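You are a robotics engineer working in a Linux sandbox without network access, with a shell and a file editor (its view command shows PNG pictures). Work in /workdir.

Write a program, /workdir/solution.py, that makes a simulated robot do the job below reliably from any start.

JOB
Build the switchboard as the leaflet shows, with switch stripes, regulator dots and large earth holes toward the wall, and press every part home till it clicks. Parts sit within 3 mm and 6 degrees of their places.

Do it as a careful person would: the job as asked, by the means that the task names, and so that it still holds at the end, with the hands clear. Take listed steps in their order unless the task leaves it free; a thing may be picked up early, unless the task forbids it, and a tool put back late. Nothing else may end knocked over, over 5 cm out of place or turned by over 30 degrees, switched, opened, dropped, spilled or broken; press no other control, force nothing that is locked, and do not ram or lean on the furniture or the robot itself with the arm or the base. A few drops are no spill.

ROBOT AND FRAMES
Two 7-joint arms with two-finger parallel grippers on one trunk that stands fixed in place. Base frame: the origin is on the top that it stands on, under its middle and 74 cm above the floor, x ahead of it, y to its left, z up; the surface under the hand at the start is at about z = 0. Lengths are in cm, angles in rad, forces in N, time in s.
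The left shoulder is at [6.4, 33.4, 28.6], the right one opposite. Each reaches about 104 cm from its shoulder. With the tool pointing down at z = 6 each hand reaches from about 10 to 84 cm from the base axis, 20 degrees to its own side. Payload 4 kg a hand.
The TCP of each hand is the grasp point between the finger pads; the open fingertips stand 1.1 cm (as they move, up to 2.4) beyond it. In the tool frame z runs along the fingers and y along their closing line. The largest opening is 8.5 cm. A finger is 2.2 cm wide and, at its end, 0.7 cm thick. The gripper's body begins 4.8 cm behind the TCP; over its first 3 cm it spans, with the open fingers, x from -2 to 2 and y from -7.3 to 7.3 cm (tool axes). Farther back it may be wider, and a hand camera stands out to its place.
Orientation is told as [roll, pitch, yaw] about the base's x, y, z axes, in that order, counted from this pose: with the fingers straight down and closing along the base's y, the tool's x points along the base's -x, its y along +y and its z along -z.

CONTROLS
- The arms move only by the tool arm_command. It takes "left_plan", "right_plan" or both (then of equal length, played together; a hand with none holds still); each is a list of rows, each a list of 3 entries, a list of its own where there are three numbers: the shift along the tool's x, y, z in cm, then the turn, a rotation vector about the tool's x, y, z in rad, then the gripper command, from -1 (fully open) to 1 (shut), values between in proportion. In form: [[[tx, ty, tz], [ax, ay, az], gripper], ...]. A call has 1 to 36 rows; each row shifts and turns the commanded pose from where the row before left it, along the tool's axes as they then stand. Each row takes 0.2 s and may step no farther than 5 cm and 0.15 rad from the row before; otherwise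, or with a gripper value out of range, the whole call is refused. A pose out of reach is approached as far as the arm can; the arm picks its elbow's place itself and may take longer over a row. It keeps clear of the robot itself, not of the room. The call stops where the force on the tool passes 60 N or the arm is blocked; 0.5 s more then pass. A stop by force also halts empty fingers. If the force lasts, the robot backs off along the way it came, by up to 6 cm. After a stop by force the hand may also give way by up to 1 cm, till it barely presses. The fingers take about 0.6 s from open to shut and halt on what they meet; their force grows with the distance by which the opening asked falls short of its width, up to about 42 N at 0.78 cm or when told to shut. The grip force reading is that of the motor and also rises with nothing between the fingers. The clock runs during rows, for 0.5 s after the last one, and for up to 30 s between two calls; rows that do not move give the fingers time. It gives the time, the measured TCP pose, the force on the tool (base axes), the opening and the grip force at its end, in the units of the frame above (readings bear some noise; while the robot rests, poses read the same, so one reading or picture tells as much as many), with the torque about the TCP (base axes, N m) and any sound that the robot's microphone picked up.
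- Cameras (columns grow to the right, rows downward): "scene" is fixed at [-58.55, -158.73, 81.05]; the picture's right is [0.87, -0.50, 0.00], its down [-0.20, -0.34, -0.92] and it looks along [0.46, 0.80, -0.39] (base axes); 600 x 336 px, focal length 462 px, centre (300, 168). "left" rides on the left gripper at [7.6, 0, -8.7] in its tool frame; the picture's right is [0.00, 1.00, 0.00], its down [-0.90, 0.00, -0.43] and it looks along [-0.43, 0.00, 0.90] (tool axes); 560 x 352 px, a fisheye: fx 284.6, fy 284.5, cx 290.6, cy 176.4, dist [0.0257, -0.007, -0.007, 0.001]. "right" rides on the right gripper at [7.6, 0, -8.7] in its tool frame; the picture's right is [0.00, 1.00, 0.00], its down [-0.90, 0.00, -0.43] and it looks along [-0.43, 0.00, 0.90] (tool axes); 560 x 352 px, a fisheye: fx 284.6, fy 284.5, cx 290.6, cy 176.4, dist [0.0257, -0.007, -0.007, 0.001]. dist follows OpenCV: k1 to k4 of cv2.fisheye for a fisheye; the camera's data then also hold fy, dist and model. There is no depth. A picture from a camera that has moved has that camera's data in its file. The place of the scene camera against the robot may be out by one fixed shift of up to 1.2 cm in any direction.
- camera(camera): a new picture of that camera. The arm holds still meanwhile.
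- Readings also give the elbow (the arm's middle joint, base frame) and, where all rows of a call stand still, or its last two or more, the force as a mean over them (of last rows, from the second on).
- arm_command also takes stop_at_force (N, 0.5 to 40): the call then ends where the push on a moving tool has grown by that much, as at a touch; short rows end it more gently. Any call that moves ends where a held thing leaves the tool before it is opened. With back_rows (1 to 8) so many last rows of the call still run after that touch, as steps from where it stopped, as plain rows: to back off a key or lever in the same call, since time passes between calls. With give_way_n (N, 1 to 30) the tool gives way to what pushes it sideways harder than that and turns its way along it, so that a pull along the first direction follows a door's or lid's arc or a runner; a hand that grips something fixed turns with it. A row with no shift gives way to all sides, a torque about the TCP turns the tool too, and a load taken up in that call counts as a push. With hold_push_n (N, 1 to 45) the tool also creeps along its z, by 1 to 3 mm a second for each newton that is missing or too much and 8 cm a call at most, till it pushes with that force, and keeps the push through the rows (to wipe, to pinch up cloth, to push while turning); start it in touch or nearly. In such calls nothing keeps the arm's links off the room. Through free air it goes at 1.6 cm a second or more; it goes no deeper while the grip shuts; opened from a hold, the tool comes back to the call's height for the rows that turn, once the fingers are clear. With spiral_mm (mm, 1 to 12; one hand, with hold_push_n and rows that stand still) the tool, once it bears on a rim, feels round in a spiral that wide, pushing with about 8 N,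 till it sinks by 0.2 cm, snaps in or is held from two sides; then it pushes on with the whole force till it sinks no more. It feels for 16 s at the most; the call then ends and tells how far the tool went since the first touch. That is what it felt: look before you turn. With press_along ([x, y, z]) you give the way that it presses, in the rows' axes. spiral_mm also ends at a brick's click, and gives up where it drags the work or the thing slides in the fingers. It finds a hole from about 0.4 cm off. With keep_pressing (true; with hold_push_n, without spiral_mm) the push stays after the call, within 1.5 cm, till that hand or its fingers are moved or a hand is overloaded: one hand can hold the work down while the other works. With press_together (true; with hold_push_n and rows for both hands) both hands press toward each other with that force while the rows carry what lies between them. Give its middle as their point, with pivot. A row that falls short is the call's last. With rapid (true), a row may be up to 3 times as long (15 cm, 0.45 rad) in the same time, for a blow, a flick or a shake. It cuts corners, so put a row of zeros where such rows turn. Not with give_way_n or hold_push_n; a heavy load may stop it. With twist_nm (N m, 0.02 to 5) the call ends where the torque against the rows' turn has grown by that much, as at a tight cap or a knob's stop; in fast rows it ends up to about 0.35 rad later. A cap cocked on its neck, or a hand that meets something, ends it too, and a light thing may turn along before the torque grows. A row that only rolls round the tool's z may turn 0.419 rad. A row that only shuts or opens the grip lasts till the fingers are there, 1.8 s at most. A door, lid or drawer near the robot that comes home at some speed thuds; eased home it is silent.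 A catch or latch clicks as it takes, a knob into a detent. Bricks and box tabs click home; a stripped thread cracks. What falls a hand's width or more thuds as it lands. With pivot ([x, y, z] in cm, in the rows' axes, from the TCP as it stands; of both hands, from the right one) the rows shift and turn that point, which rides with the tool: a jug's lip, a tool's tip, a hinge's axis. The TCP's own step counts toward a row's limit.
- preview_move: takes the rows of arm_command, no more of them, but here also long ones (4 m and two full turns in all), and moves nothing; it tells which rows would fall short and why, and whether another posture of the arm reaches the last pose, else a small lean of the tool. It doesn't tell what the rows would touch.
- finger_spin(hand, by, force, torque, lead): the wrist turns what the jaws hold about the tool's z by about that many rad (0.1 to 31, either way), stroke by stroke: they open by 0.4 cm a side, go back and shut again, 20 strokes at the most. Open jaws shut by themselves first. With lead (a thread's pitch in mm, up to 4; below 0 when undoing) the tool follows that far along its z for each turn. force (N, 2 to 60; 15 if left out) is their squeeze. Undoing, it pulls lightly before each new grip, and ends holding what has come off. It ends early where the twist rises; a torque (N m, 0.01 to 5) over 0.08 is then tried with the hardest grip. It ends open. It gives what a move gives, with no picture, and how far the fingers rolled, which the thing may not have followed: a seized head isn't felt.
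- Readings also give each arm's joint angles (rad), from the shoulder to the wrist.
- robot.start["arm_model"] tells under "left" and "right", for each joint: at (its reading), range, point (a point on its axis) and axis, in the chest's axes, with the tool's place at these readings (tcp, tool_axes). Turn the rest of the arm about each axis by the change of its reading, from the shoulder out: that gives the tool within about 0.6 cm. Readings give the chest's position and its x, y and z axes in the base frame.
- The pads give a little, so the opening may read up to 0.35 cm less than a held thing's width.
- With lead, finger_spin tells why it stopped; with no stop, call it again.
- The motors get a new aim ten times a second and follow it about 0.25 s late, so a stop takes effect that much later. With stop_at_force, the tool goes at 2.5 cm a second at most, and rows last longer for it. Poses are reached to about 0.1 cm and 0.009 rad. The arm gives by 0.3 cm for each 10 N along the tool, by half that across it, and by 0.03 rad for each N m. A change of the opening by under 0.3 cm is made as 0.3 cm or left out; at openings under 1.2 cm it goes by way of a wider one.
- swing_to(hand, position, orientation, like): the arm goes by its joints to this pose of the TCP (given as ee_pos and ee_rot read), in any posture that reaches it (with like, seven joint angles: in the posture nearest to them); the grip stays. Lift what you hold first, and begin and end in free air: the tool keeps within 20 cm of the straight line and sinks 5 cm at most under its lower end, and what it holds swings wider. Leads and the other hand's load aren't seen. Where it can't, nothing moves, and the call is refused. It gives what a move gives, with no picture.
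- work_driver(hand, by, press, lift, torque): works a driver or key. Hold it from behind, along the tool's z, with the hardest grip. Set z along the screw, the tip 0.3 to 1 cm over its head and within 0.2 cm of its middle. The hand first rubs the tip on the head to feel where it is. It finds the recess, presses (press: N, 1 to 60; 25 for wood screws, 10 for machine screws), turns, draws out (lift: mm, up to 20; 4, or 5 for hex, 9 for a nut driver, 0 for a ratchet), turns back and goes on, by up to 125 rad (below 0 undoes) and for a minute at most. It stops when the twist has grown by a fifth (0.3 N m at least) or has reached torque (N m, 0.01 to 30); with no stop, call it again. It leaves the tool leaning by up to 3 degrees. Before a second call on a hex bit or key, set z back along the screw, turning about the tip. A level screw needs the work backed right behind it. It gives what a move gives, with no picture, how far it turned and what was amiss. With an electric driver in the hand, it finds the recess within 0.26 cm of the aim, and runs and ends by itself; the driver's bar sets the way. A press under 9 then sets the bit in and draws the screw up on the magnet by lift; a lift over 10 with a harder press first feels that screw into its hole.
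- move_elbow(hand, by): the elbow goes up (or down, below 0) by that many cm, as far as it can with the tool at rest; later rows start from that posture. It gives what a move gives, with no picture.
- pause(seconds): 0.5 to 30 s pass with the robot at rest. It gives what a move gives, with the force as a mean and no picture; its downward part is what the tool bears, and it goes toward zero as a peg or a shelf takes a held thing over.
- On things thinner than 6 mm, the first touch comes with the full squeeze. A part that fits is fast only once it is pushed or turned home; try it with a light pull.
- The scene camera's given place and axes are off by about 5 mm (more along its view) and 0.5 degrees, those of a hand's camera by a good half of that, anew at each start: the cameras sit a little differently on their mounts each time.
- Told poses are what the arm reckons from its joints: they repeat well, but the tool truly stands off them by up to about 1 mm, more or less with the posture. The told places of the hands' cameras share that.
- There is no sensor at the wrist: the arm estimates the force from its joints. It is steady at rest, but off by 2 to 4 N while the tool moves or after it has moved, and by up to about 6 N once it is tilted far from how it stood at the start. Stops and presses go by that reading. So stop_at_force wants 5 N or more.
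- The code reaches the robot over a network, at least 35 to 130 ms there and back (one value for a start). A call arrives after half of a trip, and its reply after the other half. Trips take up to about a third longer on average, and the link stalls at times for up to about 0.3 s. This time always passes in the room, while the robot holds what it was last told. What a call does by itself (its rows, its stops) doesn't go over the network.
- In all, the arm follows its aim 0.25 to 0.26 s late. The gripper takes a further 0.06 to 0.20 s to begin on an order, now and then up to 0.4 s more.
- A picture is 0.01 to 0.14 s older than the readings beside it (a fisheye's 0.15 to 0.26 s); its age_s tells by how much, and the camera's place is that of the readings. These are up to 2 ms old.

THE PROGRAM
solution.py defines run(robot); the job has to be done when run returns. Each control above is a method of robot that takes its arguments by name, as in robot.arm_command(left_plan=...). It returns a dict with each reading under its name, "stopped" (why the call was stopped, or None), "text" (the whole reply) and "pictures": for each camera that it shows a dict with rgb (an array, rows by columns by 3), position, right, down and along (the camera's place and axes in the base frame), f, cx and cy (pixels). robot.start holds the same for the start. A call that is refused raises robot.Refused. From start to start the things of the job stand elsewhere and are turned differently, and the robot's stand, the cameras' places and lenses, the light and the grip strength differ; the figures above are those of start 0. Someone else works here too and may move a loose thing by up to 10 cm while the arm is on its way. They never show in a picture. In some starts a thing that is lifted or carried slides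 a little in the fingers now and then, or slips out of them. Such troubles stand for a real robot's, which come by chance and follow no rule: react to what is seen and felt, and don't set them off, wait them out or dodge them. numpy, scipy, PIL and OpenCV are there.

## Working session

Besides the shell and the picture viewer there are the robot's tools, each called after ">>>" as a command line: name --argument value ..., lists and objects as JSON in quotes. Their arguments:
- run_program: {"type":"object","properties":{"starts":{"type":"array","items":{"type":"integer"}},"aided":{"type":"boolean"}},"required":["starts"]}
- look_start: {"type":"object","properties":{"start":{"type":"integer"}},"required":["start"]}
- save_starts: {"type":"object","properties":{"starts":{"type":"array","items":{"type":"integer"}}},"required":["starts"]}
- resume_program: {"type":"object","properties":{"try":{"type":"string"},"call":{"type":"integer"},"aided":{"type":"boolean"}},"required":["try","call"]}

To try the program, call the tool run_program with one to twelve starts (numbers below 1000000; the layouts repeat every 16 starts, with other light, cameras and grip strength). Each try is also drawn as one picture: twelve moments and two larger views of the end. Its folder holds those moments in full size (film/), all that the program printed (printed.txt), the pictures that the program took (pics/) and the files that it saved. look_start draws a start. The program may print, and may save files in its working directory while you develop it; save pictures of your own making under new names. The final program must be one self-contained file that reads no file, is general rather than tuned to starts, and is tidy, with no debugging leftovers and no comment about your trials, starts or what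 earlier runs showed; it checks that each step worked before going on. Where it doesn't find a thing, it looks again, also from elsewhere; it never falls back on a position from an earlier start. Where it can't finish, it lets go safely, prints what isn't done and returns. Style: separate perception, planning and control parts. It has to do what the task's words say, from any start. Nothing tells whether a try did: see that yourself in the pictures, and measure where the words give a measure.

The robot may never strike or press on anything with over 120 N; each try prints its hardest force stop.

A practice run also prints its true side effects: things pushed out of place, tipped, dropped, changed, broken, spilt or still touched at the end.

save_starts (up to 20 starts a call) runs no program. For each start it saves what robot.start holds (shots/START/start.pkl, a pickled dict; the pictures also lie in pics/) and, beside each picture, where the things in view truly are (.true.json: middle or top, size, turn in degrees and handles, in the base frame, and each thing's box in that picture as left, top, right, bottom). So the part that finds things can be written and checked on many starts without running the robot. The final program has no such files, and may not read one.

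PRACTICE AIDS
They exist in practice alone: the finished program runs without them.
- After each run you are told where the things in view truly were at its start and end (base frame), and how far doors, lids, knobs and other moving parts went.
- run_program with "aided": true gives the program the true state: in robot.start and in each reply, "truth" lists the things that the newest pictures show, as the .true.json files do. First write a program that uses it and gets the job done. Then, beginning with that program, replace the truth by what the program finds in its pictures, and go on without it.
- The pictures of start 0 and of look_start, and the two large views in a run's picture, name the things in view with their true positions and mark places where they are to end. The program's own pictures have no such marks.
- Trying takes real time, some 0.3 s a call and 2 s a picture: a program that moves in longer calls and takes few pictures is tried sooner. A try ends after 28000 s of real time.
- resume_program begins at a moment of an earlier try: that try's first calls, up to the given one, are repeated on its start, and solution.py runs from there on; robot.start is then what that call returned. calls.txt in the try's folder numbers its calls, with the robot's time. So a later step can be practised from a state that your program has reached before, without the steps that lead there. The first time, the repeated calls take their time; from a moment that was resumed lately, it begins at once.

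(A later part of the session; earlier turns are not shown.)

```bash
cd /workdir && cat src/g_space.py src/h_plan.py
```

```text
# ======================================================================================
# Planning: room to move
# ======================================================================================

HOVER = 7.0
AMPLE = 4.0
TUCKED = np.array([[0, -0.05, 0, 1.25, 0, 1.9, 0], [0, -0.3, 0, 1.25, 0, 1.9, 0]])


def carried(tools, balls):
    """Balls that ride with the tool, for each tool pose."""
    centres = balls[:, :3] @ np.swapaxes(tools[..., :3, :3], -1, -2) + tools[..., None, :3, 3]
    return np.concatenate([centres, np.broadcast_to(balls[:, 3:], centres.shape[:-1] + (1,))], -1)


def lowest(balls):
    return (balls[..., 2] - balls[..., 3]).min(-1)


def cheapest_path(costs, true_cost):
    """The steps from node 0 to node 1, or None. The hopeful costs are corrected as steps come into question."""
    checked = set()
    while len(checked) < 800:
        total, before = dijkstra(costs, indices=0, return_predecessors=True)
        if not np.isfinite(total[1]):
            break
        steps = [(before[1], 1)]
        while steps[0][0] != 0:
            steps.insert(0, (before[steps[0][0]], steps[0][0]))
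        if checked.issuperset(steps):
            return steps
        for a, b in set(steps) - checked:
            costs[a, b] = costs[b, a] = true_cost(a, b)
            checked |= {(a, b), (b, a)}
    return None


@dataclass
class Station:
    """A tool pose that an arm can come down to, with the posture from which it does so."""
    side: str
    tool: np.ndarray
    hover: np.ndarray
    joints: np.ndarray
    cost: float
    index: int


class Space:
    """The room that one arm has among boxes and balls."""

    def __init__(self, side, kinematics, boxes, *balls):
        self.side, self.kinematics, self.balls = side, kinematics, np.concatenate([MAST_BALLS, *balls])
        self.boxes = [(box, box.corners().min(0), box.corners().max(0)) for box in MAST_BOXES + boxes]

    def gap(self, balls, own_column=False):
        """For each set of balls its distance from the things in the room, up to AMPLE."""
        centres, radii = balls[..., :3].reshape(-1, 3), balls[..., 3].reshape(-1)
        gaps = np.full(len(radii), AMPLE)
        bottoms, reach = centres[:, 2] - radii, AMPLE + radii.max(initial=0)
        low, high = centres.min(0, initial=np.inf) - reach, centres.max(0, initial=-np.inf) + reach
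        for box, box_low, box_high in self.boxes:
            if (box_low < high).all() and (box_high > low).all():
                near = np.flatnonzero(bottoms < box_high[2] + AMPLE)
                gaps[near] = np.minimum(gaps[near], box.distance(centres[near]) - radii[near])
        others = np.concatenate([self.balls, self.kinematics.column]) if own_column else self.balls
        others = others[((others[:, :3] + others[:, 3:] > low) & (others[:, :3] - others[:, 3:] < high)).all(1)]
        if len(others):
            gaps = np.minimum(gaps, (cdist(centres, others[:, :3]) - others[:, 3]).min(1) - radii - 0.7)
        return gaps.reshape(balls.shape[:-1]).min(-1)

    def arm_gap(self, joints, hand):
        """The gap around the links, and between the upper arm and the hand."""
        elbow, wrist, tool = self.kinematics.forward(joints)
        balls = carried(tool, hand)
        own = line_distance(balls[..., :3], self.kinematics.shoulder, elbow[..., None, :]) - balls[..., 3]
        return np.minimum(self.gap(self.kinematics.links(elbow, wrist)), own.min(-1) - LINK_RADIUS) - 1

    def clearance(self, joints, hand):
        balls = carried(self.kinematics.forward(joints)[2], hand)
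        return np.minimum.reduce([self.gap(balls, True), lowest(balls), self.arm_gap(joints, hand)])

    def stations(self, tools, hand, start, extra=0.0, away=HOVER * Z):
        """The tool poses that can be reached in a straight line from this far away, cheapest first."""
        hovers = shifted(tools, away)
        (joints, cost), (above, cost_above) = self.kinematics.postures(tools), self.kinematics.postures(hovers)
        cost = np.where(np.abs(above - joints).max(-1) < 0.7, np.maximum(cost, cost_above), np.inf)
        wrists = tools[:, :3, 3] - self.kinematics.hand_length * tools[:, :3, 2]
        across = ramp(wrists[:, 0], 20, 0) * ramp(wrists[:, 1] * np.sign(self.kinematics.shoulder[1]), 20, 5)
        cost = 3 * cost + swing_time(start, above) + (extra + 25 * across)[:, None]
        rows = np.flatnonzero(np.isfinite(cost).any(1) & (lowest(carried(tools, hand)) > 0.15))
        way = np.stack([tools[rows] + share * (hovers - tools)[rows] for share in (0, 0.25, 0.55, 1)])
        gaps = self.gap(carried(way, hand), True).min(0)
        rows, gaps = rows[gaps > 0.15], gaps[gaps > 0.15]
        choices = np.argsort(cost[rows], 1)[:, :4]
        pairs = rows[:, None], choices
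        arm_gaps = self.arm_gap(np.stack([joints[pairs], above[pairs]]), hand).min(0)
        cost = cost[pairs] + np.where(arm_gaps > 0.15, 12 * ramp(arm_gaps, 2.5, 0), np.inf)
        cost += (30 * ramp(gaps, 1.0, 0) + 6 * ramp(gaps, 3, 0))[:, None]
        found = [Station(self.side, tools[row], hovers[row], above[row, choice[costs.argmin()]], costs.min(), row)
                 for row, choice, costs in zip(rows, choices, cost) if np.isfinite(costs.min())]
        return sorted(found, key=lambda station: station.cost)

    def nearest_postures(self, tools, like):
        joints, cost = self.kinematics.postures(tools)
        distance = np.abs(joints - like[:, None]).sum(-1) + 0.2 * cost
        return joints[np.arange(len(tools)), distance.argmin(1)][np.isfinite(distance.min(1))]

    def detours(self, start, goal):
        """Postures that may lead round what lies between two others."""
        share = np.linspace(0, 1, 5)[:, None]
        between = start + share * (goal - start)
        tools = self.kinematics.forward(between)[2]
        tools[:, :3, 3] = tools[0, :3, 3] + share * (tools[-1, :3, 3] - tools[0, :3, 3])
        inward = unit((self.kinematics.shoulder - tools[:, :3, 3]) * [1, 1, 0])
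        shifts = [up * Z + back * inward for up, back in ((0, 0), (6, 0), (14, 0), (26, 0), (6, 12), (8, -12), (24, 14))]
        moved = [self.nearest_postures(shifted(tools, shift), between) for shift in shifts + [5 * Z + 14 * X]]
        tucked = [np.where([0, 1, 1, 1, 1, 1, 0], tuck * self.kinematics.signs, between) for tuck in TUCKED]
        swung = [end + np.outer([-0.6, -0.3, 0.3, 0.6], np.eye(7)[0]) for end in (start, goal)]
        postures = np.concatenate([*moved, *tucked, *swung])
        postures = np.concatenate([postures, postures + np.random.normal(0, 0.25, postures.shape)])
        return np.clip(postures, self.kinematics.limits[0] + 0.1, self.kinematics.limits[1] - 0.1)

    def swing_cost(self, first, second, hand, surcharge, margin):
        """The cost of going straight by the joints; infinite where the arm would come too near to something."""
        count = int(np.abs(second - first) @ [70, 70, 40, 50, 25, 30, 10] / 3) + 3
        joints = np.linspace(first, second, count)
        points = self.kinematics.forward(joints)[2][:, :3, 3]
        way = np.r_[0, np.cumsum(np.linalg.norm(np.diff(points, axis=0), axis=1))]
        clearance = self.clearance(joints, hand)
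        wanted = np.minimum(clearance[0] + 0.08 * way, clearance[-1] + 0.08 * (way[-1] - way)) - 0.3
        if (clearance < np.minimum(wanted, margin)).any():
            return np.inf
        return swing_time(first, second) + float(surcharge(points)[1:] @ np.diff(way))

    def route(self, start, goal, hand, surcharge):
        """Postures to swing through; surcharge(points) tells how unwelcome each place of the tool is."""
        if self.swing_cost(start, goal, hand, surcharge, 2.5) < swing_time(start, goal) + 2:
            return self.short_swings(start, goal)
        for margin in (2.5, 2.0, 1.2, 0.8, 0.8):
            nodes = self.detours(start, goal)
            nodes = np.concatenate([[start, goal], nodes[self.clearance(nodes, hand) > margin]])
            path = cheapest_path(swing_time(nodes[:, None], nodes[None]),
                                 lambda a, b: self.swing_cost(nodes[a], nodes[b], hand, surcharge, margin))
            if path:
                return [joints for a, b in path for joints in self.short_swings(nodes[a], nodes[b])]
        raise Trouble("there is no clear way for the arm")

    def short_swings(self, first, second):
        """Divides a swing until the tool keeps near the straight line in each piece."""
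        points = self.kinematics.forward(np.linspace(first, second, 21))[2][:, :3, 3]
        straying = line_distance(points, points[0], points[-1] + 1e-6).max()
        if straying < 14 and points[:, 2].min() > min(points[0, 2], points[-1, 2]) - 3:
            return [second]
        middle = (first + second) / 2
        return self.short_swings(first, middle) + self.short_swings(middle, second)


# ======================================================================================
# Planning: grasps, moves and views
# ======================================================================================

BITE = 0.75
SIGHT_LINE = unit(np.array([-0.3, 0, 0.95]))
SEAT_CLEARANCE = 3.0
SEATING_TILTS = np.radians([0, 10, -10, 20, -20])
TURNING_TILTS = np.radians([0, 10, -10, 20, -20, 28, -28, 35, -35, -42, 45, 52, 58])
CHANGE_OF_ARM = 14.0
# Searches in their order: put-downs on the way, cramped grasps, and the cost at which an earlier find will do.
SEARCHES = [(0, False, 25), (0, True, 50), (1, False, 65), (1, True, 100), (2, False, 115), (2, True, 160)]


@dataclass
class Grasp:
    hold: np.ndarray    # the part's pose in the tool's frame
    width: float
    opening: float
    for_seating: bool
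    cost: float = 0.0

    def hand(self):
        return hand_balls(self.opening, self.width)

    def tool_for(self, target):
        """The tool's pose with the part at this target, or a little higher to keep the fingers off the table."""
        tool = target @ inverse(self.hold)
        return shifted(tool, np.clip(0.22 - lowest(carried(tool, self.hand())), 0, 0.6) * Z)


@dataclass
class Goal:
    """Where a held part goes next: to its seat, or else to the table."""
    station: Station
    target: np.ndarray
    seating: bool
    cost: float


@dataclass
class Move:
    part: Part
    grasp: Grasp
    pick: Station
    goal: Goal

    @property
    def cost(self):
        return self.pick.cost + self.goal.cost


def grasps_of(part, for_seating, cramped):
    """Ways to take a part as it lies, each as (grasp, tool pose, way back from it).

    For cramped places the fingers may also open less, stay higher or lean to one side.
    """
    kind, result = part.kind, []
    shallow = for_seating or kind is COVER
    if for_seating and part.pose[2, 2] < 0.97:
        return result
    manners = [(1.3, 0, 0, 0)] + [(0.7, 0, 0, 18)] * cramped
    if cramped and not shallow and part.box.corners()[:, 2].max() > part.floor + 2:
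        manners += [(1.3, 1.25, 0, 25), (0.7, 1.25, 0, 40), (1.0, 0.8, 0.2, 50), (1.0, 0.8, -0.2, 50)]
    frames = [part.pose @ alike for alike in kind.alike()] if for_seating or kind.symmetry == 0 else [part.pose]
    for at, axis in itertools.product(frames, [1] if shallow else [1, 2] if kind.symmetry == 0 else [1, 0, 2]):
        if abs(at[2, axis]) > 0.2:
            continue
        width = kind.grip_width(axis)
        point = place(at, kind.shape.centre if axis == 2 else kind.grip_point)
        yaws = np.arctan2(at[1, axis], at[0, axis]) + np.array([0.5, -0.5]) * np.pi
        for yaw, tilt, manner in itertools.product(yaws, SEATING_TILTS if shallow else TURNING_TILTS, manners):
            spare, height, lean, cost = manner
            corner = 1.1 * abs(np.sin(tilt))
            depth = (BITE - corner) / np.cos(tilt) if shallow else 1.1
            lift = max(0, part.floor + height + 0.25 - (point[2] - depth * np.cos(tilt) - corner))
            back = pose((depth - fingertip(width)) * Z)
            hold = inverse(pose(point + lift * Z, tool_axes(yaw, tilt)) @ back) @ at
            tool = pose(point + lift * Z, turn(lean * flat_pose(0, 0, 0, yaw)[:3, 0]) @ tool_axes(yaw, tilt)) @ back
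            cost += 330 * abs(tilt) if shallow else 6 * abs(tilt) + 15 * (axis == 2)
            cost += 40 * sum(gap < 1.5 and angle < 0.2 for gap, angle in (pose_gap(tool, bad) for bad in part.failed))
            grasp = Grasp(hold, width, width + spare, for_seating, cost)
            result.append((grasp, tool, HOVER * Z))
            if cramped and abs(tilt) > 0.3:
                result.append((replace(grasp, cost=cost + 10), tool, -HOVER * tool[:3, 2]))
    return result


def load_balls(kind, hold):
    """Points all over a held part, in the tool's frame."""
    low, high = kind.shape.low, kind.shape.high
    points = grid(*[np.linspace(a, b, 2 + int((b - a) / 4)) for a, b in zip(low, high)])
    return np.column_stack([place(hold, points), np.zeros(len(points))])


class Planner:
    """Chooses what the arms do; it moves nothing."""

    def __init__(self, scene, arms):
        self.scene, self.arms = scene, arms
        self.active = None
        self.parked = {side: self.parking(side) for side in SIDES}

    def space(self, side, without=None, as_now=False):
        """The room for one arm, with the other arm parked, or as it stands now."""
        other = next(arm for arm in self.arms.values() if arm.side != side)
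        joints = other.joints if as_now else self.parked[other.side]
        return Space(side, self.arms[side].kinematics, self.scene.obstacles(without),
                     other.kinematics.balls(joints, other.opening))

    def parking(self, side):
        """A posture high over the arm's own base, turned away from the other arm."""
        kinematics = self.arms[side].kinematics
        postures = np.array([tuck + heading * np.eye(7)[0] for tuck in TUCKED for heading in np.linspace(-2, 2, 21)])
        postures *= kinematics.signs
        space = Space(side, kinematics, self.scene.obstacles())
        clearance = space.clearance(postures, hand_balls(WIDEST, 0) + [0, 0, 0, 5])
        elbow, wrist, _ = kinematics.forward(postures)
        outward = np.sign(kinematics.shoulder[1]) * (elbow + 0.7 * wrist)[:, 1]
        return postures[np.argmax(10 * clearance + outward - 4 * np.abs(postures[:, 0]))]

    def route(self, side, goal, hand, loaded=False):
        def surcharge(points):
            return loaded * (0.5 * ~self.scene.over_table(points) + 0.006 * np.maximum(points[:, 2] - 16, 0))

        return self.space(side, as_now=True).route(self.arms[side].joints, goal, hand, surcharge)

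    # ---- moving parts

    def next_move(self, parts, seat):
        """The first move of a good way to bring one of these parts to the seat, or None."""
        starts = {side: arm.joints for side, arm in self.arms.items()}
        best = None
        for (stops, cramped, good_enough), part in itertools.product(SEARCHES, parts):
            if best and best.cost < good_enough:
                break
            move = self.best_move(part, seat, stops, starts, self.active, cramped)
            best = move if move and (not best or move.cost < best.cost) else best
        return best

    def picks(self, part, for_seating, cramped, starts, active):
        """Each (grasp, station) from which an arm can take the part, cheapest first."""
        grasps, found = grasps_of(part, for_seating, cramped), []
        for side, opening in itertools.product(starts, {entry[0].opening for entry in grasps}):
            group, tools, aways = zip(*[entry for entry in grasps if entry[0].opening == opening])
            space, aways = self.space(side, part), np.array(aways)
            lifted = carried(np.array([[pose(share * away) for share in (0.3, 0.6)] for away in aways]),
                             load_balls(part.kind, part.pose))
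            dragging = (aways[:, 2] < HOVER - 0.01) & (space.gap(lifted).min(1) < 0.3)
            extra = np.where(dragging, np.inf, [grasp.cost + CHANGE_OF_ARM * (side != active) for grasp in group])
            stations = space.stations(np.array(tools), group[0].hand(), starts[side], extra, aways)
            found += [(group[station.index], station) for station in stations]
        return sorted(found, key=lambda entry: entry[1].cost)

    def best_move(self, part, seat, stops, starts, active, cramped=False):
        """The best first move if the part is put down this many times on its way."""
        moves = []
        for grasp, pick in self.picks(part, stops == 0, cramped, starts, active):
            if len(moves) >= 4 - stops - (stops > 1) or any(pick.cost > move.cost for move in moves):
                break
            goal = self.best_goal(part, grasp, seat, stops, {**starts, pick.side: pick.joints}, pick.side)
            moves += [Move(part, grasp, pick, goal)] if goal else []
        return min(moves, key=lambda move: move.cost, default=None)

    def best_goal(self, part, grasp, seat, stops, starts, side):
        if stops == 0:
            return self.goal_at(side, part, grasp, seat.pose(self.scene.boards[side]), True, starts[side])
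        goals = []
        for goal in self.table_goals(side, part, grasp, starts[side], upright=stops == 1)[:24 // stops ** 2]:
            there = replace(part, pose=goal.target, floor=0.0, failed=[])
            after = self.best_move(there, seat, stops - 1, {**starts, side: goal.station.joints}, side)
            goals += [replace(goal, cost=goal.cost + after.cost)] if after else []
            if len(goals) >= 7 - 3 * stops:
                break
        return min(goals, key=lambda goal: goal.cost, default=None)

    def goal_at(self, side, part, grasp, target, seating, start):
        """The goal that brings the held part to this pose, or None."""
        lift = SEAT_CLEARANCE if seating else 0
        tool = shifted(grasp.tool_for(target), lift * Z)
        space = self.space(side, part)
        stations = space.stations(tool[None], grasp.hand(), start, away=(HOVER - lift) * Z)
        if stations and (seating or space.gap(load_balls(part.kind, target)) > 0.8):
            return Goal(stations[0], target, seating, stations[0].cost)
        return None

    def any_goal(self, side, part, grasp):
        """Some place for a held part that cannot go where it was meant to."""
        start = self.arms[side].joints
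        goals = self.table_goals(side, part, grasp, start, True) or self.table_goals(side, part, grasp, start, False)
        goal = goals[0] if goals else self.goal_at(side, part, grasp, part.pose, False, start)
        if goal is None:
            raise Trouble(f"there is no room to set the {part.kind.name} down")
        return goal

    def table_goals(self, side, part, grasp, start, upright):
        """Places on the table where the held part can be stood, cheapest first."""
        kind, goals = part.kind, []
        for rest in kind.rests[:1] if upright or kind is COVER else kind.rests[:-1]:
            tool = grasp.tool_for(rest)
            if abs(tool[2, 1]) > 0.15 or not -0.76 < np.arctan2(tool[2, 0], -tool[2, 2]) < 1.07:
                continue
            spots, costs = self.free_spots(part, self.arms[side].kinematics.shoulder)
            yaws = np.linspace(0, 2 * np.pi, 12, endpoint=False)
            places = np.array([flat_pose(*spot, yaw) for spot in spots for yaw in yaws]).reshape(-1, 4, 4)
            extra = np.repeat(costs, len(yaws)) + (200 if kind is COVER else 20)
            stations = self.space(side, part).stations(places @ tool, grasp.hand(), start, extra)
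            goals += [Goal(station, places[station.index] @ rest, False, station.cost) for station in stations]
        goals.sort(key=lambda goal: goal.cost)
        rank = [sum(apart(goal.target[:3, 3], other.target[:3, 3]) < 3 for other in goals[:index])
                for index, goal in enumerate(goals[:150])]
        return [goal for goal, count in zip(goals, rank) if count < 2]

    def free_spots(self, part, shoulder):
        """Some well spread points of bare table, and what each costs."""
        points, room = self.scene.room(part)
        room = room - np.linalg.norm(part.kind.shape.high[:2])
        reach = np.linalg.norm((points - shoulder)[:, :2], axis=1)
        cost = 10 * ramp(room, 6, 1.5) + 0.08 * np.linalg.norm((points - part.centre)[:, :2], axis=1)
        cost += 0.1 * np.linalg.norm((points - self.scene.board[:3, 3])[:, :2], axis=1) + 10 * ramp(abs(reach - 48), 14, 30)
        cost[(room < 1.5) | (reach > 88) | (reach < 16)] = np.inf
        spots, costs = [], []
        while len(spots) < 18 and np.isfinite(cost.min(initial=np.inf)):
            spots.append(points[cost.argmin()])
            costs.append(cost.min())
            cost[np.linalg.norm(points - spots[-1], axis=1) < 7] = np.inf
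        return spots, costs

    def press_station(self, seat):
        """The station from which the fingertips press the part home, and their pose once it is home."""
        kind, offers = seat.kind, []
        beside = sum(np.sign(other.column - seat.column) for other in self.scene.seated if other.row == seat.row
                     and abs(other.column - seat.column) < 1.6) * (kind.family == "narrow")
        quarters = [0, 2] if kind.family == "narrow" else range(4)
        yaws, tilts = grid(np.array(quarters) * np.pi / 2, SEATING_TILTS).T
        for side, arm in self.arms.items():
            at = seat.pose(self.scene.boards[side])
            point = place(at, (-0.15 * beside, 0, kind.press_height))
            tools = np.array([pose(point, tool_axes(yaw_of(at) + yaw, tilt))
                              @ pose((1.1 * np.sign(tilt), 0, -fingertip(kind.press_opening)))
                              for yaw, tilt in zip(yaws, tilts)])
            extra = 150 * np.abs(tilts) + 3 * CHANGE_OF_ARM * (side != self.active)
            stations = self.space(side).stations(shifted(tools, SEAT_CLEARANCE * Z), hand_balls(WIDEST, 0), arm.joints,
                                                 extra, (HOVER - SEAT_CLEARANCE) * Z)
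            offers += [(station, tools[station.index]) for station in stations]
        if not offers:
            raise Trouble(f"no hand can press the {kind.name}")
        return min(offers, key=lambda offer: offer[0].cost)

    # ---- looking

    def view_stations(self, side, eyes, yaws, tilts, rise=0.0):
        """Tool poses that put the camera at each of these points with each yaw and tilt, as far as possible."""
        arm = self.arms[side]
        tools = np.array([pose(eye, tool_axes(yaw, tilt)) @ pose(-arm.camera[:3, 3])
                          for eye, yaw, tilt in zip(eyes, yaws, tilts)])
        hand = hand_balls(WIDEST, WIDEST) + [0, 0, 0, 2]
        return self.space(side).stations(tools, hand, arm.joints, CHANGE_OF_ARM * (side != self.active), rise * Z)

    def views_of(self, side, point, yaws, distances, rise=0.0):
        """Stations from which the camera looks at the point, just past the fingers."""
        yaws, tilts, distances = grid(yaws, np.radians([0, 20, -15, 45]), distances).T
        eyes = [point - distance * tool_axes(yaw, tilt) @ SIGHT_LINE
                for yaw, tilt, distance in zip(yaws, tilts, distances)]
        extra = 15 * np.abs(tilts) + distances
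        stations = [replace(station, cost=station.cost + extra[station.index])
                    for station in self.view_stations(side, eyes, yaws, tilts, rise)]
        return sorted(stations, key=lambda station: station.cost)

    def board_views(self, side, yaw):
        """Stations that look at the board from about this side, both from their hover and from close by."""
        centre = self.scene.board[:3, 3]
        return (self.views_of(side, centre, [yaw], (15, 19), 9)
                or self.views_of(side, centre, [yaw - 0.6, yaw, yaw + 0.6], (17, 24, 34), 6))

    def best_survey(self, sides):
        """The station that shows most of the unsearched table for its cost, and how many square cm it shows."""
        cells, weights = self.scene.unsearched_cells()
        places = grid(np.arange(-50, 51, 12.5), np.arange(-36, 37, 12), [36, 46], np.arange(8) * np.pi / 4, [0.1, 0.5])
        offers = [(0.0, 0.0, None)]
        for side in sides:
            arm = self.arms[side]
            stations = self.view_stations(side, place(self.scene.ground, places[:, :3]), places[:, 3], places[:, 4])
            for station in stations[:400]:
                area = weights @ self.scene.searchable(replace(arm.blank, frame=station.tool @ arm.camera), cells)
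                offers.append((area / (station.cost + 15), area, station))
        return max(offers, key=lambda offer: offer[0])[:0:-1]
```

```bash
cd /workdir && cat src/i_arm.py src/j_job.py
```

```text
# ======================================================================================
# Control
# ======================================================================================

class Refusal(Trouble):
    """The robot would not begin a move."""


class Arm:
    """Moves one arm and keeps its readings. Rows count from the aim, which is the commanded pose."""

    def __init__(self, robot, side):
        self.robot, self.side = robot, side
        self.kinematics = Kinematics(robot.start["arm_model"][side], np.array(robot.start["chest position"]))
        self.mount = np.eye(4)
        self.sounds = []
        self.read(robot.start)
        self.aim, self.asked_opening = self.tool, WIDEST
        self.blank = self.picture(robot.start)
        self.camera = inverse(self.tool) @ self.blank.frame

    def read(self, reply):
        side = self.side
        axes = Rotation.from_euler("xyz", reply[side + "_ee_rot"]).as_matrix() @ POINTING_DOWN
        self.tool, self.joints = pose(reply[side + "_ee_pos"], axes), np.array(reply[side + "_joint angles"])
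        self.opening, self.push = reply[side + "_opening"], reply[side + "_ft_force"][2]
        self.sounds += re.findall("snap|pop", str(reply.get("heard")))

    def call(self, control, goal, **arguments):
        """Runs a control that moves toward the goal; tells whether it ran to its end."""
        try:
            reply = control(**arguments)
        except self.robot.Refused as refusal:
            raise Refusal(f"the {self.side} arm refused a move: {refusal}") from refusal
        self.read(reply)
        short = any("out of reach" in key for key in reply)
        self.aim = self.tool if short or reply["stopped"] else goal
        if short and pose_gap(self.tool, goal)[0] > 0.3:
            raise Trouble(f"the {self.side} arm fell short of its aim")
        return not reply["stopped"]

    def line(self, goal, step=4.0, **options):
        """Goes straight to the goal; tells whether nothing stopped it."""
        start, axes = self.aim, self.aim[:3, :3]
        shift, spin = goal[:3, 3] - start[:3, 3], turn_vector(axes.T @ goal[:3, :3])
        count = int(np.clip(np.ceil(max(np.linalg.norm(shift) / step, np.linalg.norm(spin) / 0.12)), 1, 36))
        command, rows = float(np.clip(1 - 2 * self.asked_opening / WIDEST, -1, 1)), []
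        for _ in range(count):
            rows.append([(axes.T @ shift / count).tolist(), (spin / count).tolist(), command])
            axes = axes @ turn(spin / count)
        done = self.call(self.robot.arm_command, goal, **{self.side + "_plan": rows}, **options)
        if not done and np.linalg.norm(shift) > 0.1:
            way = unit(shift) * (unit(shift) @ (self.tool - start)[:3, 3])
            self.aim = pose(start[:3, 3] + way, goal[:3, :3] if np.linalg.norm(spin) < 0.01 else self.tool[:3, :3])
        return done

    def feel(self, goal, force, step=0.4):
        """Goes slowly to the goal; tells whether it got there without meeting this force."""
        return self.line(goal, step, stop_at_force=force)

    def back_off(self, goal):
        """Goes straight to the goal, though the fingers report on the way that they are empty now."""
        if not self.line(goal) and not self.line(goal):
            raise Trouble(f"the {self.side} hand is caught")

    def grip(self, opening):
        if opening != self.asked_opening:
            self.asked_opening = opening
            self.line(self.aim)

    def swing(self, joints, tool=None, splits=3):
        """Goes by the joints; where the robot will not do that in one piece, in shorter ones or in a line."""
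        tool = self.kinematics.forward(joints)[2] if tool is None else tool
        with warnings.catch_warnings(action="ignore"):
            angles = Rotation.from_matrix(tool[:3, :3] @ POINTING_DOWN).as_euler("xyz")
        try:
            return self.call(self.robot.swing_to, tool, hand=self.side, position=tool[:3, 3].tolist(),
                             orientation=angles.tolist(), like=joints.tolist())
        except Refusal:
            if splits == 0:
                return self.line(tool)
            return self.swing((self.joints + joints) / 2, None, splits - 1) and self.swing(joints, tool, splits - 1)

    def ease(self):
        """Takes the aim up to where the tool is, so that it no longer pushes."""
        lag = self.tool[2, 3] - self.aim[2, 3]
        if lag > 0.15:
            self.line(shifted(self.aim, (lag - 0.08) * Z))

    def clicked(self):
        return self.sounds[-1:] == ["snap"]

    def picture(self, reply):
        picture = Picture.from_reply(reply["pictures"][self.side], self.mount)
        picture.hide(finger_boxes(self.tool, self.opening), 0.12)
        return picture

    def look(self):
        self.read(self.robot.pause(seconds=0.5))
        return self.picture(self.robot.camera(camera=self.side))


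# ======================================================================================
# The job
# ======================================================================================

HARDEST_PRESS = 52.0


class Job:
    def __init__(self, robot):
        self.arms = {side: Arm(robot, side) for side in SIDES}
        self.overview = Picture.from_reply(robot.start["pictures"]["scene"])
        self.scene = self.planner = None
        self.load = None    # (part, grasp) while the active arm holds something

    @property
    def arm(self):
        return self.arms[self.planner.active]

    def build(self):
        self.find_bearings()
        for side in sorted(SIDES, key=lambda side: -apart(self.arms[side].kinematics.shoulder, self.scene.board[:3, 3])):
            self.retry(self.measure_board, side)
            self.retry(self.survey, [side], 250)
        for seat in SEATS:
            self.retry(self.fill, seat, attempts=10)

    def retry(self, step, *arguments, attempts=3):
        for attempt in range(attempts):
            try:
                return step(*arguments)
            except Trouble as trouble:
                if attempt == attempts - 1:
                    raise
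                print(f"Trying again, since {trouble}.")
                self.get_clear()

    def finish(self):
        """Lets go of what is held, and takes both hands away."""
        if self.planner is not None and self.planner.active is not None:
            self.get_clear()
            for side in SIDES:
                self.park(side)

    # ---- getting about

    def follow(self, arm, goal, hand, tool=None):
        route = self.planner.route(arm.side, goal, hand, self.load is not None)
        for joints in route:
            done = arm.swing(joints, tool if joints is route[-1] else None)
            self.check_load()
            if not done:
                raise Trouble(f"the {arm.side} arm was stopped on its way")

    def park(self, side):
        arm, goal = self.arms[side], self.planner.parked[side]
        if pose_gap(arm.tool, arm.kinematics.forward(goal)[2])[0] > 1.5:
            self.follow(arm, goal, hand_balls(arm.opening, arm.opening))

    def travel(self, station, opening=None):
        """Brings the station's arm to hover there, with the other arm out of the way."""
        self.park(next(side for side in SIDES if side != station.side))
        self.planner.active = station.side
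        arm = self.arm
        if opening is not None:
            arm.grip(opening)
        hand = hand_balls(arm.opening, arm.opening)
        if self.load is not None:
            hand = np.concatenate([hand, load_balls(self.load[0].kind, self.load[1].hold)])
        distance, angle = pose_gap(arm.aim, station.hover)
        if distance < 2.5 and angle < 0.3 and np.abs(arm.joints - station.joints).max() < 0.5:
            arm.back_off(station.hover)
            self.check_load()
        else:
            self.follow(arm, station.joints, hand, station.hover)

    def check_load(self):
        if self.load is not None and self.arm.opening < self.load[1].width - 0.6:
            part, self.load = self.load[0], None
            self.scene.search_again(self.arm.tool[:3, 3], 10)
            raise Trouble(f"the {part.kind.name} slipped out of the fingers")

    def get_clear(self):
        """After trouble: lifts the hand and sets down what it holds."""
        if self.planner.active is None:
            return
        arm = self.arm
        if self.load is None and arm.asked_opening < arm.opening - 0.5:
            arm.grip(arm.opening + 0.8)
        arm.back_off(shifted(arm.aim, max(0.0, 9.0 - arm.aim[2, 3]) * Z))
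        if self.load is not None:
            self.deliver(self.planner.any_goal(arm.side, *self.load), None)

    # ---- looking

    def take_picture(self):
        picture = self.arm.look()
        picture.robot = np.concatenate([MAST_BALLS, *[
            arm.kinematics.balls(arm.joints, arm.opening)[:20 if arm is self.arm else None] for arm in self.arms.values()]])
        return picture

    def look_from(self, station):
        self.travel(station, WIDEST)
        picture = self.take_picture()
        self.scene.note_leaflet(picture)
        self.scene.note(picture)
        return picture

    def find_bearings(self):
        """Finds the board, the leaflet and the wall, from higher up if the first pictures do not show them."""
        pictures = [self.overview] + [arm.blank for arm in self.arms.values()]
        for attempt in range(4):
            board, strength = find_board(pictures)
            if strength > 1.0:
                break
            for arm in self.arms.values():
                arm.line(shifted(arm.aim, (12 if attempt == 0 else 0) * Z))
                arm.line(arm.aim @ flat_pose(0, 0, 0, -1.3 * np.sign(arm.joints[6]) * arm.kinematics.signs[6]))
                pictures.append(arm.look())
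        else:
            raise Trouble("the board is not to be seen")
        self.scene = Scene(find_board(pictures, facing_wall(board, pictures))[0])
        for picture in pictures:
            self.scene.note_from_afar(picture)
        for picture in pictures[1:]:
            self.scene.note_cover(picture)
        self.planner = Planner(self.scene, self.arms)

    def measure_board(self, side):
        """Looks at the empty board from all round; that gives its place and the camera's own error."""
        scene, arm, pictures = self.scene, self.arms[side], []
        headings = list(yaw_of(scene.board) + np.arange(4) * np.pi / 2)
        while headings:
            views = [self.planner.board_views(side, yaw) for yaw in headings]
            best = int(np.argmin([stations[0].cost if stations else np.inf for stations in views]))
            headings.pop(best)
            if views[best]:
                self.travel(views[best][0], WIDEST)
                pictures.append(self.take_picture())
                arm.back_off(views[best][0].tool)
                pictures.append(self.take_picture())
                arm.back_off(views[best][0].hover)
        if len(pictures) < 4:
            raise Trouble(f"the {side} hand cannot look at the board")
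        board, correction, fit = calibrate(pictures, find_board(pictures, scene.board)[0])
        if fit < 0.75:
            raise Trouble("the board's edges are not clear")
        scene.board = scene.boards[side] = board
        arm.mount = arm.mount @ correction
        for picture in pictures:
            picture.frame = picture.frame @ correction
            scene.note_leaflet(picture)
        for picture in pictures[::2]:
            scene.note(picture)

    def survey(self, sides, least_area):
        """Looks for missing parts as long as a view shows this many square cm that are unsearched."""
        for _ in range(12):
            if all(self.scene.spare(seat.kind) >= 0 for seat in SEATS):
                break
            station, area = self.planner.best_survey(sides)
            if area < least_area:
                break
            self.look_from(station)

    def look_closely(self, part, yaws):
        views = [station for side in SIDES for station in self.planner.views_of(side, part.centre, yaws, (20, 26))]
        if views:
            self.look_from(min(views, key=lambda station: station.cost))

    def parts_for(self, seat):
        """The loose parts of the seat's kind; searches for one if none is known."""
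        scene, inspected = self.scene, []
        for rounds_left in (2, 1, 0):
            for _ in range(25):
                parts = [part for part in scene.parts if part.kind is seat.kind]
                if parts:
                    return sorted(parts, key=lambda part: (part.pose[2, 2] < 0.9, apart(part.centre, self.arm.tool[:3, 3])))
                doubtful = [part for part in scene.parts if seat.kind in part.doubts and part not in inspected]
                surplus = [part for part in doubtful if scene.spare(part.kind) > 0]
                station, area = self.planner.best_survey(SIDES)
                if surplus or (doubtful and area < 3):
                    part = min(surplus or doubtful, key=lambda part: part.doubts[seat.kind])
                    inspected.append(part)
                    self.look_closely(part, np.arctan2(*part.pose[1::-1, 2]) + np.linspace(-0.8, 0.8, 5))
                elif area >= 3:
                    self.look_from(station)
                else:
                    break
            scene.search_again(scene.board[:3, 3], 40)
        raise Trouble(f"no {seat.kind.name} is to be found")

    # ---- working

    def fill(self, seat):
        for _ in range(6):
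            self.survey(SIDES, 10)
            move = self.approach(seat)
            self.take(move)
            if self.deliver(move.goal, seat):
                self.press(seat)
                return
        raise Trouble(f"the {seat.kind.name} does not come to stand upright")

    def approach(self, seat):
        """Hovers over a part for the seat, which has just been measured; gives the move for it."""
        move = None
        for _ in range(8):
            parts, visited = self.parts_for(seat), move
            move = visited and visited.part in parts and self.planner.next_move([visited.part], seat)
            move = move or self.planner.next_move(parts, seat)
            if not move:
                raise Trouble(f"no hand can take a {seat.kind.name}")
            part = move.part
            if visited and visited.part is part and part.age > 1:
                self.look_closely(part, np.random.uniform(0, 2 * np.pi) + np.arange(3) * 2.1)
                move = None
                continue
            distance, angle = pose_gap(self.arms[move.pick.side].tool, move.pick.hover)
            self.reach(move)
            if part.age <= 1 and visited and distance < 2.5 and angle < 0.3:
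                return move
            self.scene.note(self.take_picture())
        raise Trouble(f"the {seat.kind.name} cannot be made out")

    def reach(self, move):
        try:
            self.travel(move.pick, move.grasp.opening)
        except Trouble:
            move.part.failed.append(move.pick.tool)
            raise

    def take(self, move):
        arm, part, grasp = self.arm, move.part, move.grasp
        part.failed.append(move.pick.tool)
        part.age = 99
        if not arm.feel(move.pick.tool, 10, 0.6):
            arm.back_off(move.pick.hover)
            raise Trouble(f"the fingers met something at the {part.kind.name}")
        arm.grip(0)
        if abs(arm.opening - grasp.width) > 0.45:
            arm.grip(grasp.opening)
            arm.back_off(move.pick.hover)
            raise Trouble(f"the fingers did not get the {part.kind.name}")
        self.scene.parts.remove(part)
        self.load = part, grasp
        arm.back_off(move.pick.hover)
        self.check_load()

    def deliver(self, goal, seat):
        """Carries the load to its goal and lets go of it there; tells whether that is its seat."""
        part = self.load[0]
        for _ in range(5):
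            self.travel(goal.station)
            if self.see_load() < 0.4 and goal.seating:
                raise Trouble(f"the {part.kind.name} does not show between the fingers as it should")
            arm, grasp = self.arm, self.load[1]
            exact = self.planner.goal_at(arm.side, part, grasp, goal.target, goal.seating, arm.joints)
            if exact is None:
                goal = self.planner.any_goal(arm.side, part, grasp)
            elif pose_gap(exact.station.hover, arm.tool)[1] > 0.3:
                goal = exact
            elif not goal.seating:
                self.stand(exact)
                return False
            elif self.insert(exact, seat):
                return True
        raise Trouble(f"the {part.kind.name} does not go into its place")

    def see_load(self):
        """Measures how the load sits between the fingers; gives the quality of the fit."""
        (part, grasp), picture, tool = self.load, self.take_picture(), self.arm.tool
        self.check_load()
        hold, fit = measure_hold(picture, tool, part.kind, grasp.hold)
        if fit >= 0.4:
            self.load = part, replace(grasp, hold=hold)
        picture.hide([part.kind.shape.box(tool @ self.load[1].hold)], 0.4)
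        if part.kind is not COVER:
            self.scene.note(picture)
        return fit

    def stand(self, goal):
        arm, (part, grasp), station = self.arm, self.load, goal.station
        self.travel(station)
        for force in (6, 9):
            arm.feel(shifted(station.tool, -0.2 * Z), force, 0.5)
            self.check_load()
            if arm.tool[2, 3] < station.tool[2, 3] + 0.6:
                break
        else:
            arm.back_off(station.hover)
            raise Trouble(f"the {part.kind.name} met something on its way down")
        arm.ease()
        self.load = None
        self.scene.parts.append(Part(part.kind, goal.target, doubts=part.doubts))
        arm.grip(grasp.opening)
        arm.back_off(station.hover)

    def insert(self, goal, seat):
        """Pushes the held part into its seat and lets go; if it does not enter, lifts it again and says so."""
        arm, (part, grasp) = self.arm, self.load
        kind, home = part.kind, goal.target @ inverse(grasp.hold)
        tips = lowest(carried(home, hand_balls(grasp.width, grasp.width))) - self.scene.board[2, 3]
        arm.sounds.clear()
        self.travel(goal.station)
        arm.line(shifted(home, (kind.sink + 0.5) * Z))
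        arm.feel(shifted(home, max(0.0, 0.1 - tips) * Z), kind.entry_force, 0.25)
        self.check_load()
        if arm.tool[2, 3] - home[2, 3] > kind.sink - kind.least_entry:
            arm.back_off(goal.station.hover)
            return False
        arm.ease()
        self.load = None
        arm.grip(grasp.width + 0.8)
        arm.back_off(shifted(goal.station.hover, 0.5 * Z))
        return True

    def press(self, seat):
        """Presses the part until it clicks, and checks with a picture that it is home."""
        kind, clicked = seat.kind, self.arm.clicked()
        station, home = self.planner.press_station(seat)
        self.travel(station, kind.press_opening)
        arm = self.arm
        arm.sounds[:] = ["snap"] * clicked
        arm.line(shifted(home, (kind.sink + 0.3) * Z))
        arm.feel(shifted(home, -1.1 * Z), 28, 0.3)
        for _ in range(12):
            if arm.clicked() or arm.push > HARDEST_PRESS or arm.tool[2, 3] > home[2, 3] + kind.sink - 0.3:
                break
            arm.line(shifted(arm.aim, -0.3 * Z))
        height = arm.tool[2, 3] - home[2, 3]
        arm.back_off(shifted(station.hover, 2 * Z))
        arm.grip(WIDEST)
        offset, fit = measure_seated(self.take_picture(), kind, seat.pose(self.scene.boards[arm.side]))
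        if not arm.clicked():
            raise Trouble(f"the {kind.name} did not click home")
        self.scene.seated.append(seat)


def run(robot):
    np.random.seed(0)
    job = Job(robot)
    for step in (job.build, job.finish):
        try:
            step()
        except Trouble as trouble:
            print(f"Stopped, since {trouble}.")
    undone = [seat.kind.name for seat in SEATS if job.scene is None or seat not in job.scene.seated]
    print("Not fitted: " + ", ".join(undone) if undone else "The switchboard is built.")
```

```bash
cd /workdir && cat dev/debug.py dev/lib.py dev/build.py dev/ed.py dev/holds.py dev/seehold.py dev/offline.sh dev/lg.sh; ls runs
```

```text
# ---------------- development wrapper ----------------
import pickle, time, io, os, traceback, functools
np.set_printoptions(precision=2, suppress=True, linewidth=200)
DBG = dict(t=0.0, n=0, pic=0, truth=None, job=None)
import builtins
def _log(*a):
    with open('log.txt', 'a') as f: builtins.print(f"{DBG['t']:6.1f} #{DBG['n']}", *a, file=f)
def print(*a):
    _log('!!', *a); builtins.print(f"#{DBG['n']}", str(a[0])[:110])
def _named():
    N = {k: v for k, v in globals().items() if isinstance(v, (type, Kind)) and getattr(v, '__module__', None) == Job.__module__}
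    N.update({f'seat{i}': s for i, s in enumerate(SEATS)}); return N
def dbg_dump(obj, name, robot=None):
    ids = {id(v): k for k, v in _named().items()}
    class P(pickle.Pickler):
        def persistent_id(s, o): return 'robot' if isinstance(o, Spy) else ids.get(id(o))
    with open(name, 'wb') as f: P(f).dump(obj)
def dbg_load(name, robot=None):
    N = _named(); N['robot'] = robot
    class U(pickle.Unpickler):
        def persistent_load(s, k): return N[k]
    return U(open(name, 'rb')).load()
class Spy:
    def __init__(s, r): s.r = r; s.start = r.start; s.Refused = r.Refused
    def __getattr__(s, name):
        def f(**k):
            try: rep = getattr(s.r, name)(**k)
            except s.r.Refused as e: _log('REFUSED', name, str(e)[:100], np.array(k.get('like', []))); raise
            DBG['n'] += 1; DBG['t'] = rep.get('t', DBG['t'])
            if name == 'camera': DBG['truth'] = rep.get('truth'); DBG['raw'] = rep['pictures']
            odd = {a: str(b)[:150] for a, b in rep.items() if b is not None and not a.startswith(('left_', 'right_', 'chest', 'text', 'truth', 'pictures', 'left joints', 'right joints', 'stopped in', 'taken', 'stops so far')) and a != 't'}
            if odd and not (list(odd) == ['stopped'] and 'stop_at_force' in k and 'left the' not in odd['stopped']): _log('  ~', name, odd)
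            return rep
        return f
def _things():
    T = DBG['truth']; return [] if T is None else T['things'] if isinstance(T, dict) else T
def _near(p):
    T = _things()
    if not T: return ''
    t = min(T, key=lambda t: np.linalg.norm(np.array(t['centre']) - p)); return f"| true {t['name'][:11]} d={np.array(t['centre']) - p} yaw {t['yaw']} tilt {t['tilt']}"
def _tilt(T): return round(np.degrees(np.arctan2(T[2, 0], -T[2, 2])))
def _wrap(cls, name, after=None, before=None):
    f = getattr(cls, name) if cls else globals()[name]
    @functools.wraps(f)
    def g(*a, **k):
        if before: before(*a, **k)
        r = f(*a, **k)
        if after: after(r, *a, **k)
        return r
    setattr(cls, name, g) if cls else globals().__setitem__(name, g)
def _pic(r, job):
    DBG['pic'] += 1; a = job.arm; raw = DBG['raw'][a.side]
    dbg_dump(dict(raw=raw, mount=a.mount, tool=a.tool, opening=a.opening, robot=r.robot, truth=_things(), load=job.load, side=a.side, boards=job.scene.boards,
                  parts=job.scene.parts, seated=job.scene.seated, leaflet=job.scene.leaflet, battens=job.scene.battens), f"p{DBG['n']:04d}.pkl")
_wrap(Job, 'take_picture', _pic)
_wrap(Job, 'retry', before=lambda job, *a, **k: DBG.update(job=job))
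_wrap(Job, 'get_clear', before=lambda job: dbg_dump(job, f"t{DBG['n']:04d}.pkl"))
_wrap(None, 'calibrate', lambda r, P, *a: _log('calibrate', len(P), r[0][:3, 3], round(np.degrees(yaw_of(r[0])), 2), r[1][:3, 3], np.degrees(turn_vector(r[1][:3, :3])), round(r[2], 2)))
def _inventory(r, job, *a):
    if DBG.get('inv') == DBG['pic'] or (a[1] == 10 and not any(job.scene.spare(s.kind) for s in SEATS)): return
    DBG['inv'] = DBG['pic']
    _log('survey', len(job.scene.parts), 'parts; spare', {k.name: job.scene.spare(k) for k in SMALL_KINDS + [COVER] if job.scene.spare(k)}, 'clutter', [place(inverse(job.scene.ground), b.frame[:3, 3])[:2].round().tolist() for b in job.scene.clutter])
_wrap(Job, 'survey', _inventory)
def _fill(job, seat):
    i = SEATS.index(seat); _log(f'=== seat {i} {seat.kind.name}'); dbg_dump((job, DBG['n'], i), f"s{DBG['n']:04d}.pkl")
_wrap(Job, 'fill', before=_fill)
def _take(job, m):
    p = m.part; d = sorted(p.doubts.values()) + [0]
    _log(f"take {m.pick.side[0]} {p.kind.name} at {p.centre} up {p.pose[2,2]:.2f} tilt {_tilt(m.pick.tool)} w {m.grasp.width:.1f}/{m.grasp.opening:.1f} cost {m.cost:.0f} doubt {d[1]:.1f} ->", 'seat' if m.goal.seating else m.goal.target[:2, 3], _tilt(m.goal.station.tool), _near(p.centre))
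_wrap(Job, 'take', before=_take)
def _hold(r, pic, tool, kind, hold):
    c = kind.shape.centre; _log(f"  hold fit {r[1]:.2f} d {place(r[0], c) - place(hold, c)} rot {np.degrees(turn_vector(r[0][:3,:3] @ hold[:3,:3].T)).round(1)}", _near(place(tool @ r[0], c)))
_wrap(None, 'measure_hold', _hold)
_wrap(None, 'measure_seated', lambda r, pic, kind, home: _log(f"  seated fit {r[1]:.2f} off {r[0][:3,3]} rot {np.degrees(turn_vector(r[0][:3,:3])).round(1)}", _near(place(home, kind.shape.centre))))
def _feel(r, arm, goal, force, *a):
    if force != 10 or not r: _log(f"  feel {force} {'ok' if r else 'STOP'} left {(arm.tool - goal)[:3,3]} push {arm.push}")
_wrap(Arm, 'feel', _feel)
def _line(r, arm, goal, *a, **k):
    if arm.push > 12 and not k: _log(f"    push {arm.push} z {arm.tool[2,3]}")
_wrap(Arm, 'line', _line)
_wrap(Scene, 'lose', before=lambda s, p: _log('  lose', p.kind.name, p.centre))
_wrap(Job, 'look_from', lambda r, job, st: _log('  view', st.side[0], place(inverse(job.scene.ground), r.eye).round(), len(job.scene.parts)))
_run = run
def run(robot):
    spy = Spy(robot); t0 = time.process_time()
    try:
        if RESUME:
            job, DBG['n'], i = dbg_load(RESUME, spy); np.random.seed(1)
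            try:
                for seat in SEATS[i:STOP]: job.retry(job.fill, seat, attempts=10)
            except Trouble as e: _log('STOPPED', e)
            if STOP >= 16: job.finish()
        else:
            if STOP < 16: _wrap(Job, 'fill', before=lambda job, seat: (_ for _ in ()).throw(SystemExit) if SEATS.index(seat) >= STOP else None)
            _run(spy)
    except SystemExit: pass
    except Exception: _log(traceback.format_exc()); builtins.print(traceback.format_exc()[-700:])
    _log('cpu', round(time.process_time() - t0))
import os,pickle,json,glob,time,sys
os.chdir('/workdir')
for _f in sorted(glob.glob('src/*.py'),key=lambda f:f.split('_')[0]): exec(compile(open(_f).read(),_f,'exec'))
np.set_printoptions(precision=2,suppress=True,linewidth=170)
NAMES={'white switch module':WHITE_SWITCH,'red switch module':RED_SWITCH,'grey blank module':BLANK,'indicator module':INDICATOR,'outlet module':OUTLET,'regulator module':REGULATOR,'orange lens':LENS,'regulator grip':KNOB}
def truth_of(s):
    T={}
    for c in ['scene','left','right']:
        for th in json.load(open(f'shots/{s}/pics/000_{c}.true.json'))['things']: T[(th['name'],tuple(th['centre']))]=th
    return list(T.values())
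def true_pose(t,side=2):
    k=NAMES[t['name']]; r=k.rests[0] if t['tilt']<20 else k.shape.resting(X if side==1 else -X)
    return k,flat_pose(t['centre'][0],t['centre'][1],0,np.radians(t['yaw']))@r
def tool_of(d,c): return pose(d[c+'_ee_pos'],Rotation.from_euler('xyz',d[c+'_ee_rot']).as_matrix()@POINTING_DOWN)
def shot(run,name):
    rep=pickle.load(open(glob.glob(f'runs/{run:03d}_*')[0]+f'/{name}.pkl','rb')); return Picture.from_reply(list(rep['pictures'].values())[0]),rep
def overlay(view,shape,at,size=300,text=''):
    f=size/view.rgb.shape[0]; big=Picture(None,np.ones((size,size),np.uint8),view.frame,view.focal*f,(view.centre+.5)*f-.5)
    im=cv2.resize(np.clip(view.rgb,0,255).astype(np.uint8)[...,::-1],(size,size),interpolation=cv2.INTER_CUBIC); im=(255*(im/255.)**.75).astype(np.uint8)
    im[cv2.resize(view.usable,(size,size),interpolation=cv2.INTER_NEAREST)==0,0]=160
    if shape is not None:
        l=big.labels(shape,at); e=(l!=np.roll(l,1,0))|(l!=np.roll(l,1,1)); im[e]=im[e]*.4+np.array([0,153,153])
    cv2.putText(im,text,(3,13),0,.42,(0,255,255)); return im
def sheet(ims,cols=6,out='v/a.png'):
    ims=list(ims)
    while len(ims)%cols: ims.append(ims[0]*0)
    cv2.imwrite(out,np.vstack([np.hstack(ims[i:i+cols]) for i in range(0,len(ims),cols)]))
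def tipz(o): return 2.4-5.69+np.sqrt(32.66-(o/2-.5)**2)
_d=pickle.load(open('shots/0/start.pkl','rb')); CAM0=inverse(tool_of(_d,'left'))@Picture.from_reply(_d['pictures']['left']).frame
def own(p,o=8.5):
    p.hide(finger_boxes(p.frame@inverse(CAM0),o),.2); return p
def _named():
    N = {k: v for k, v in globals().items() if isinstance(v, (type, Kind)) and getattr(v, '__module__', None) == Job.__module__}
    N.update({f'seat{i}': s for i, s in enumerate(SEATS)}); return N
def dload(run,name):
    N=_named(); N['robot']=None
    class U(pickle.Unpickler):
        def persistent_load(s,k): return N[k]
    return U(open(rdir(run)+f'/{name}.pkl','rb')).load()
def rdir(run): return glob.glob(f'runs/{run:03d}_*')[0] if isinstance(run,int) else f'runs/{run[0]:03d}_start{run[1]}'
def dpic(run,n,mount=None):
    d=dload(run,f'p{n:04d}'); p=Picture.from_reply(d['raw'],d['mount'] if mount is None else mount); p.hide(finger_boxes(d['tool'],d['opening']),.12); p.robot=d['robot']; return p,d
import sys,glob
src=''.join(open(f).read() for f in sorted(glob.glob('/workdir/src/*.py'),key=lambda f:f.split('/')[-1].split('_')[0]))
a=dict(x.split('=') for x in sys.argv[1:] if '=' in x)
if 'final' not in sys.argv: src+=open('/workdir/dev/debug.py').read()+f"\nRESUME={a.get('resume','')!r}; STOP={a.get('stop',16)}\n"+(open(a['extra']).read() if 'extra' in a else '')
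compile(src,'s','exec'); open('/workdir/solution.py','w').write(src); print(len(src.splitlines()),'lines')
def sub(f,a,b):
    f='/workdir/'+(f if '/' in f else __import__('glob').glob('/workdir/src/'+f+'_*.py')[0][9:])
    s=open(f).read(); assert s.count(a)==1,(f,s.count(a),a); open(f,'w').write(s.replace(a,b))
def between(f,a,b,new):
    f='/workdir/'+(f if '/' in f else __import__('glob').glob('/workdir/src/'+f+'_*.py')[0][9:])
    s=open(f).read(); assert s.count(a)==1,(f,s.count(a),a); i=s.index(a); j=s.index(b,i+len(a)) if b else len(s); open(f,'w').write(s[:i]+new+s[j:])
exec(open('/workdir/dev/lib.py').read())
import re
def held_pics(dirs):
    for dn in dirs:
        r=re.match(r'runs/(\d+)_start(\d+)',dn); run=(int(r[1]),int(r[2]))
        for m in re.finditer(r'#(\d+) +hold fit',open(dn+'/log.txt').read()): yield run,int(m[1])
if __name__=='__main__':
  for run,n in held_pics(sorted(sum([glob.glob(f'runs/{a}*') for a in sys.argv[1:]],[]))):
    p,d=dpic(run,n); part,g=d['load']; tool=d['tool']; k=part.kind; c=k.shape.centre
    t0=time.time(); h,fit=measure_hold(p,tool,k,g.hold); t=min(d['truth'],key=lambda t:np.linalg.norm(t['centre']-place(tool@g.hold,c)))
    tr=place(inverse(tool),t['centre'])
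    print(run,n,k.name[:8],f'{fit:.2f}','true-nom',tr-place(g.hold,c),'true-fit',tr-place(h,c),np.degrees(turn_vector(h[:3,:3]@g.hold[:3,:3].T)).round(1),t['tilt'],round(time.time()-t0,1))
exec(open('/workdir/dev/lib.py').read())
ims=[]
for a in sys.argv[1:]:
    r,s,n=map(int,a.split(','))
    p,d=dpic((r,s),n); part,g=d['load']; tool=d['tool']; k=part.kind; p.usable[:]=1
    h,fit=measure_hold(p,tool,k,g.hold)
    v=p.close_up(place(tool@g.hold,k.shape.centre),3.6 if k.family!='cap' else 2.6,30)
    ims+=[overlay(v,None,None,260,a),overlay(v,k.shape,tool@g.hold,260,f'nominal {agreement(v,k.shape,tool@g.hold):.2f}'),overlay(v,k.shape,tool@h,260,f'fit {fit:.2f}')]
sheet(ims,6)
cd /workdir; (timeout 550 python dev/t6.py 0 1 2 3 4 5 6 7 > /tmp/a.txt 2>&1 &  timeout 550 python dev/t6.py 8 9 10 11 12 13 14 15 > /tmp/b.txt 2>&1; wait); cat /tmp/a.txt /tmp/b.txt | python -c "
import sys,re
for l in sys.stdin:
    if '{' not in l: print(l.rstrip()); continue
    h,t=l.split('}'); w=t.split(); print(h+'}',len(w),'moves',sum(a[0]!=b[0] for a,b in zip(w,w[1:])),'switches',*[x for x in w if not re.match(r'.*(>S0|>T)',x) or re.match(r'.*\((1[3-9]\d|[2-9]\d\d)',x)])
"
#!/bin/bash
# lg.sh run start from to
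awk -v a=$3 -v b=$4 '{n=substr($2,2)+0} n>=a && n<=b' /workdir/runs/$(printf %03d $1)_start$2/log.txt | grep -v "{.stops so far" | cut -c8-${5:-175} | sed 's/  */ /g; s/\[ /[/g'
002_start1
003_start0
004_start0
005_start0
006_start0
007_start0
008_start0
009_start0
010_start0
011_start0
011_start1
012_start1
013_start1
014_start1
015_start0
015_start1
016_start0
016_start1
016_start2
016_start3
016_start4
016_start7
```

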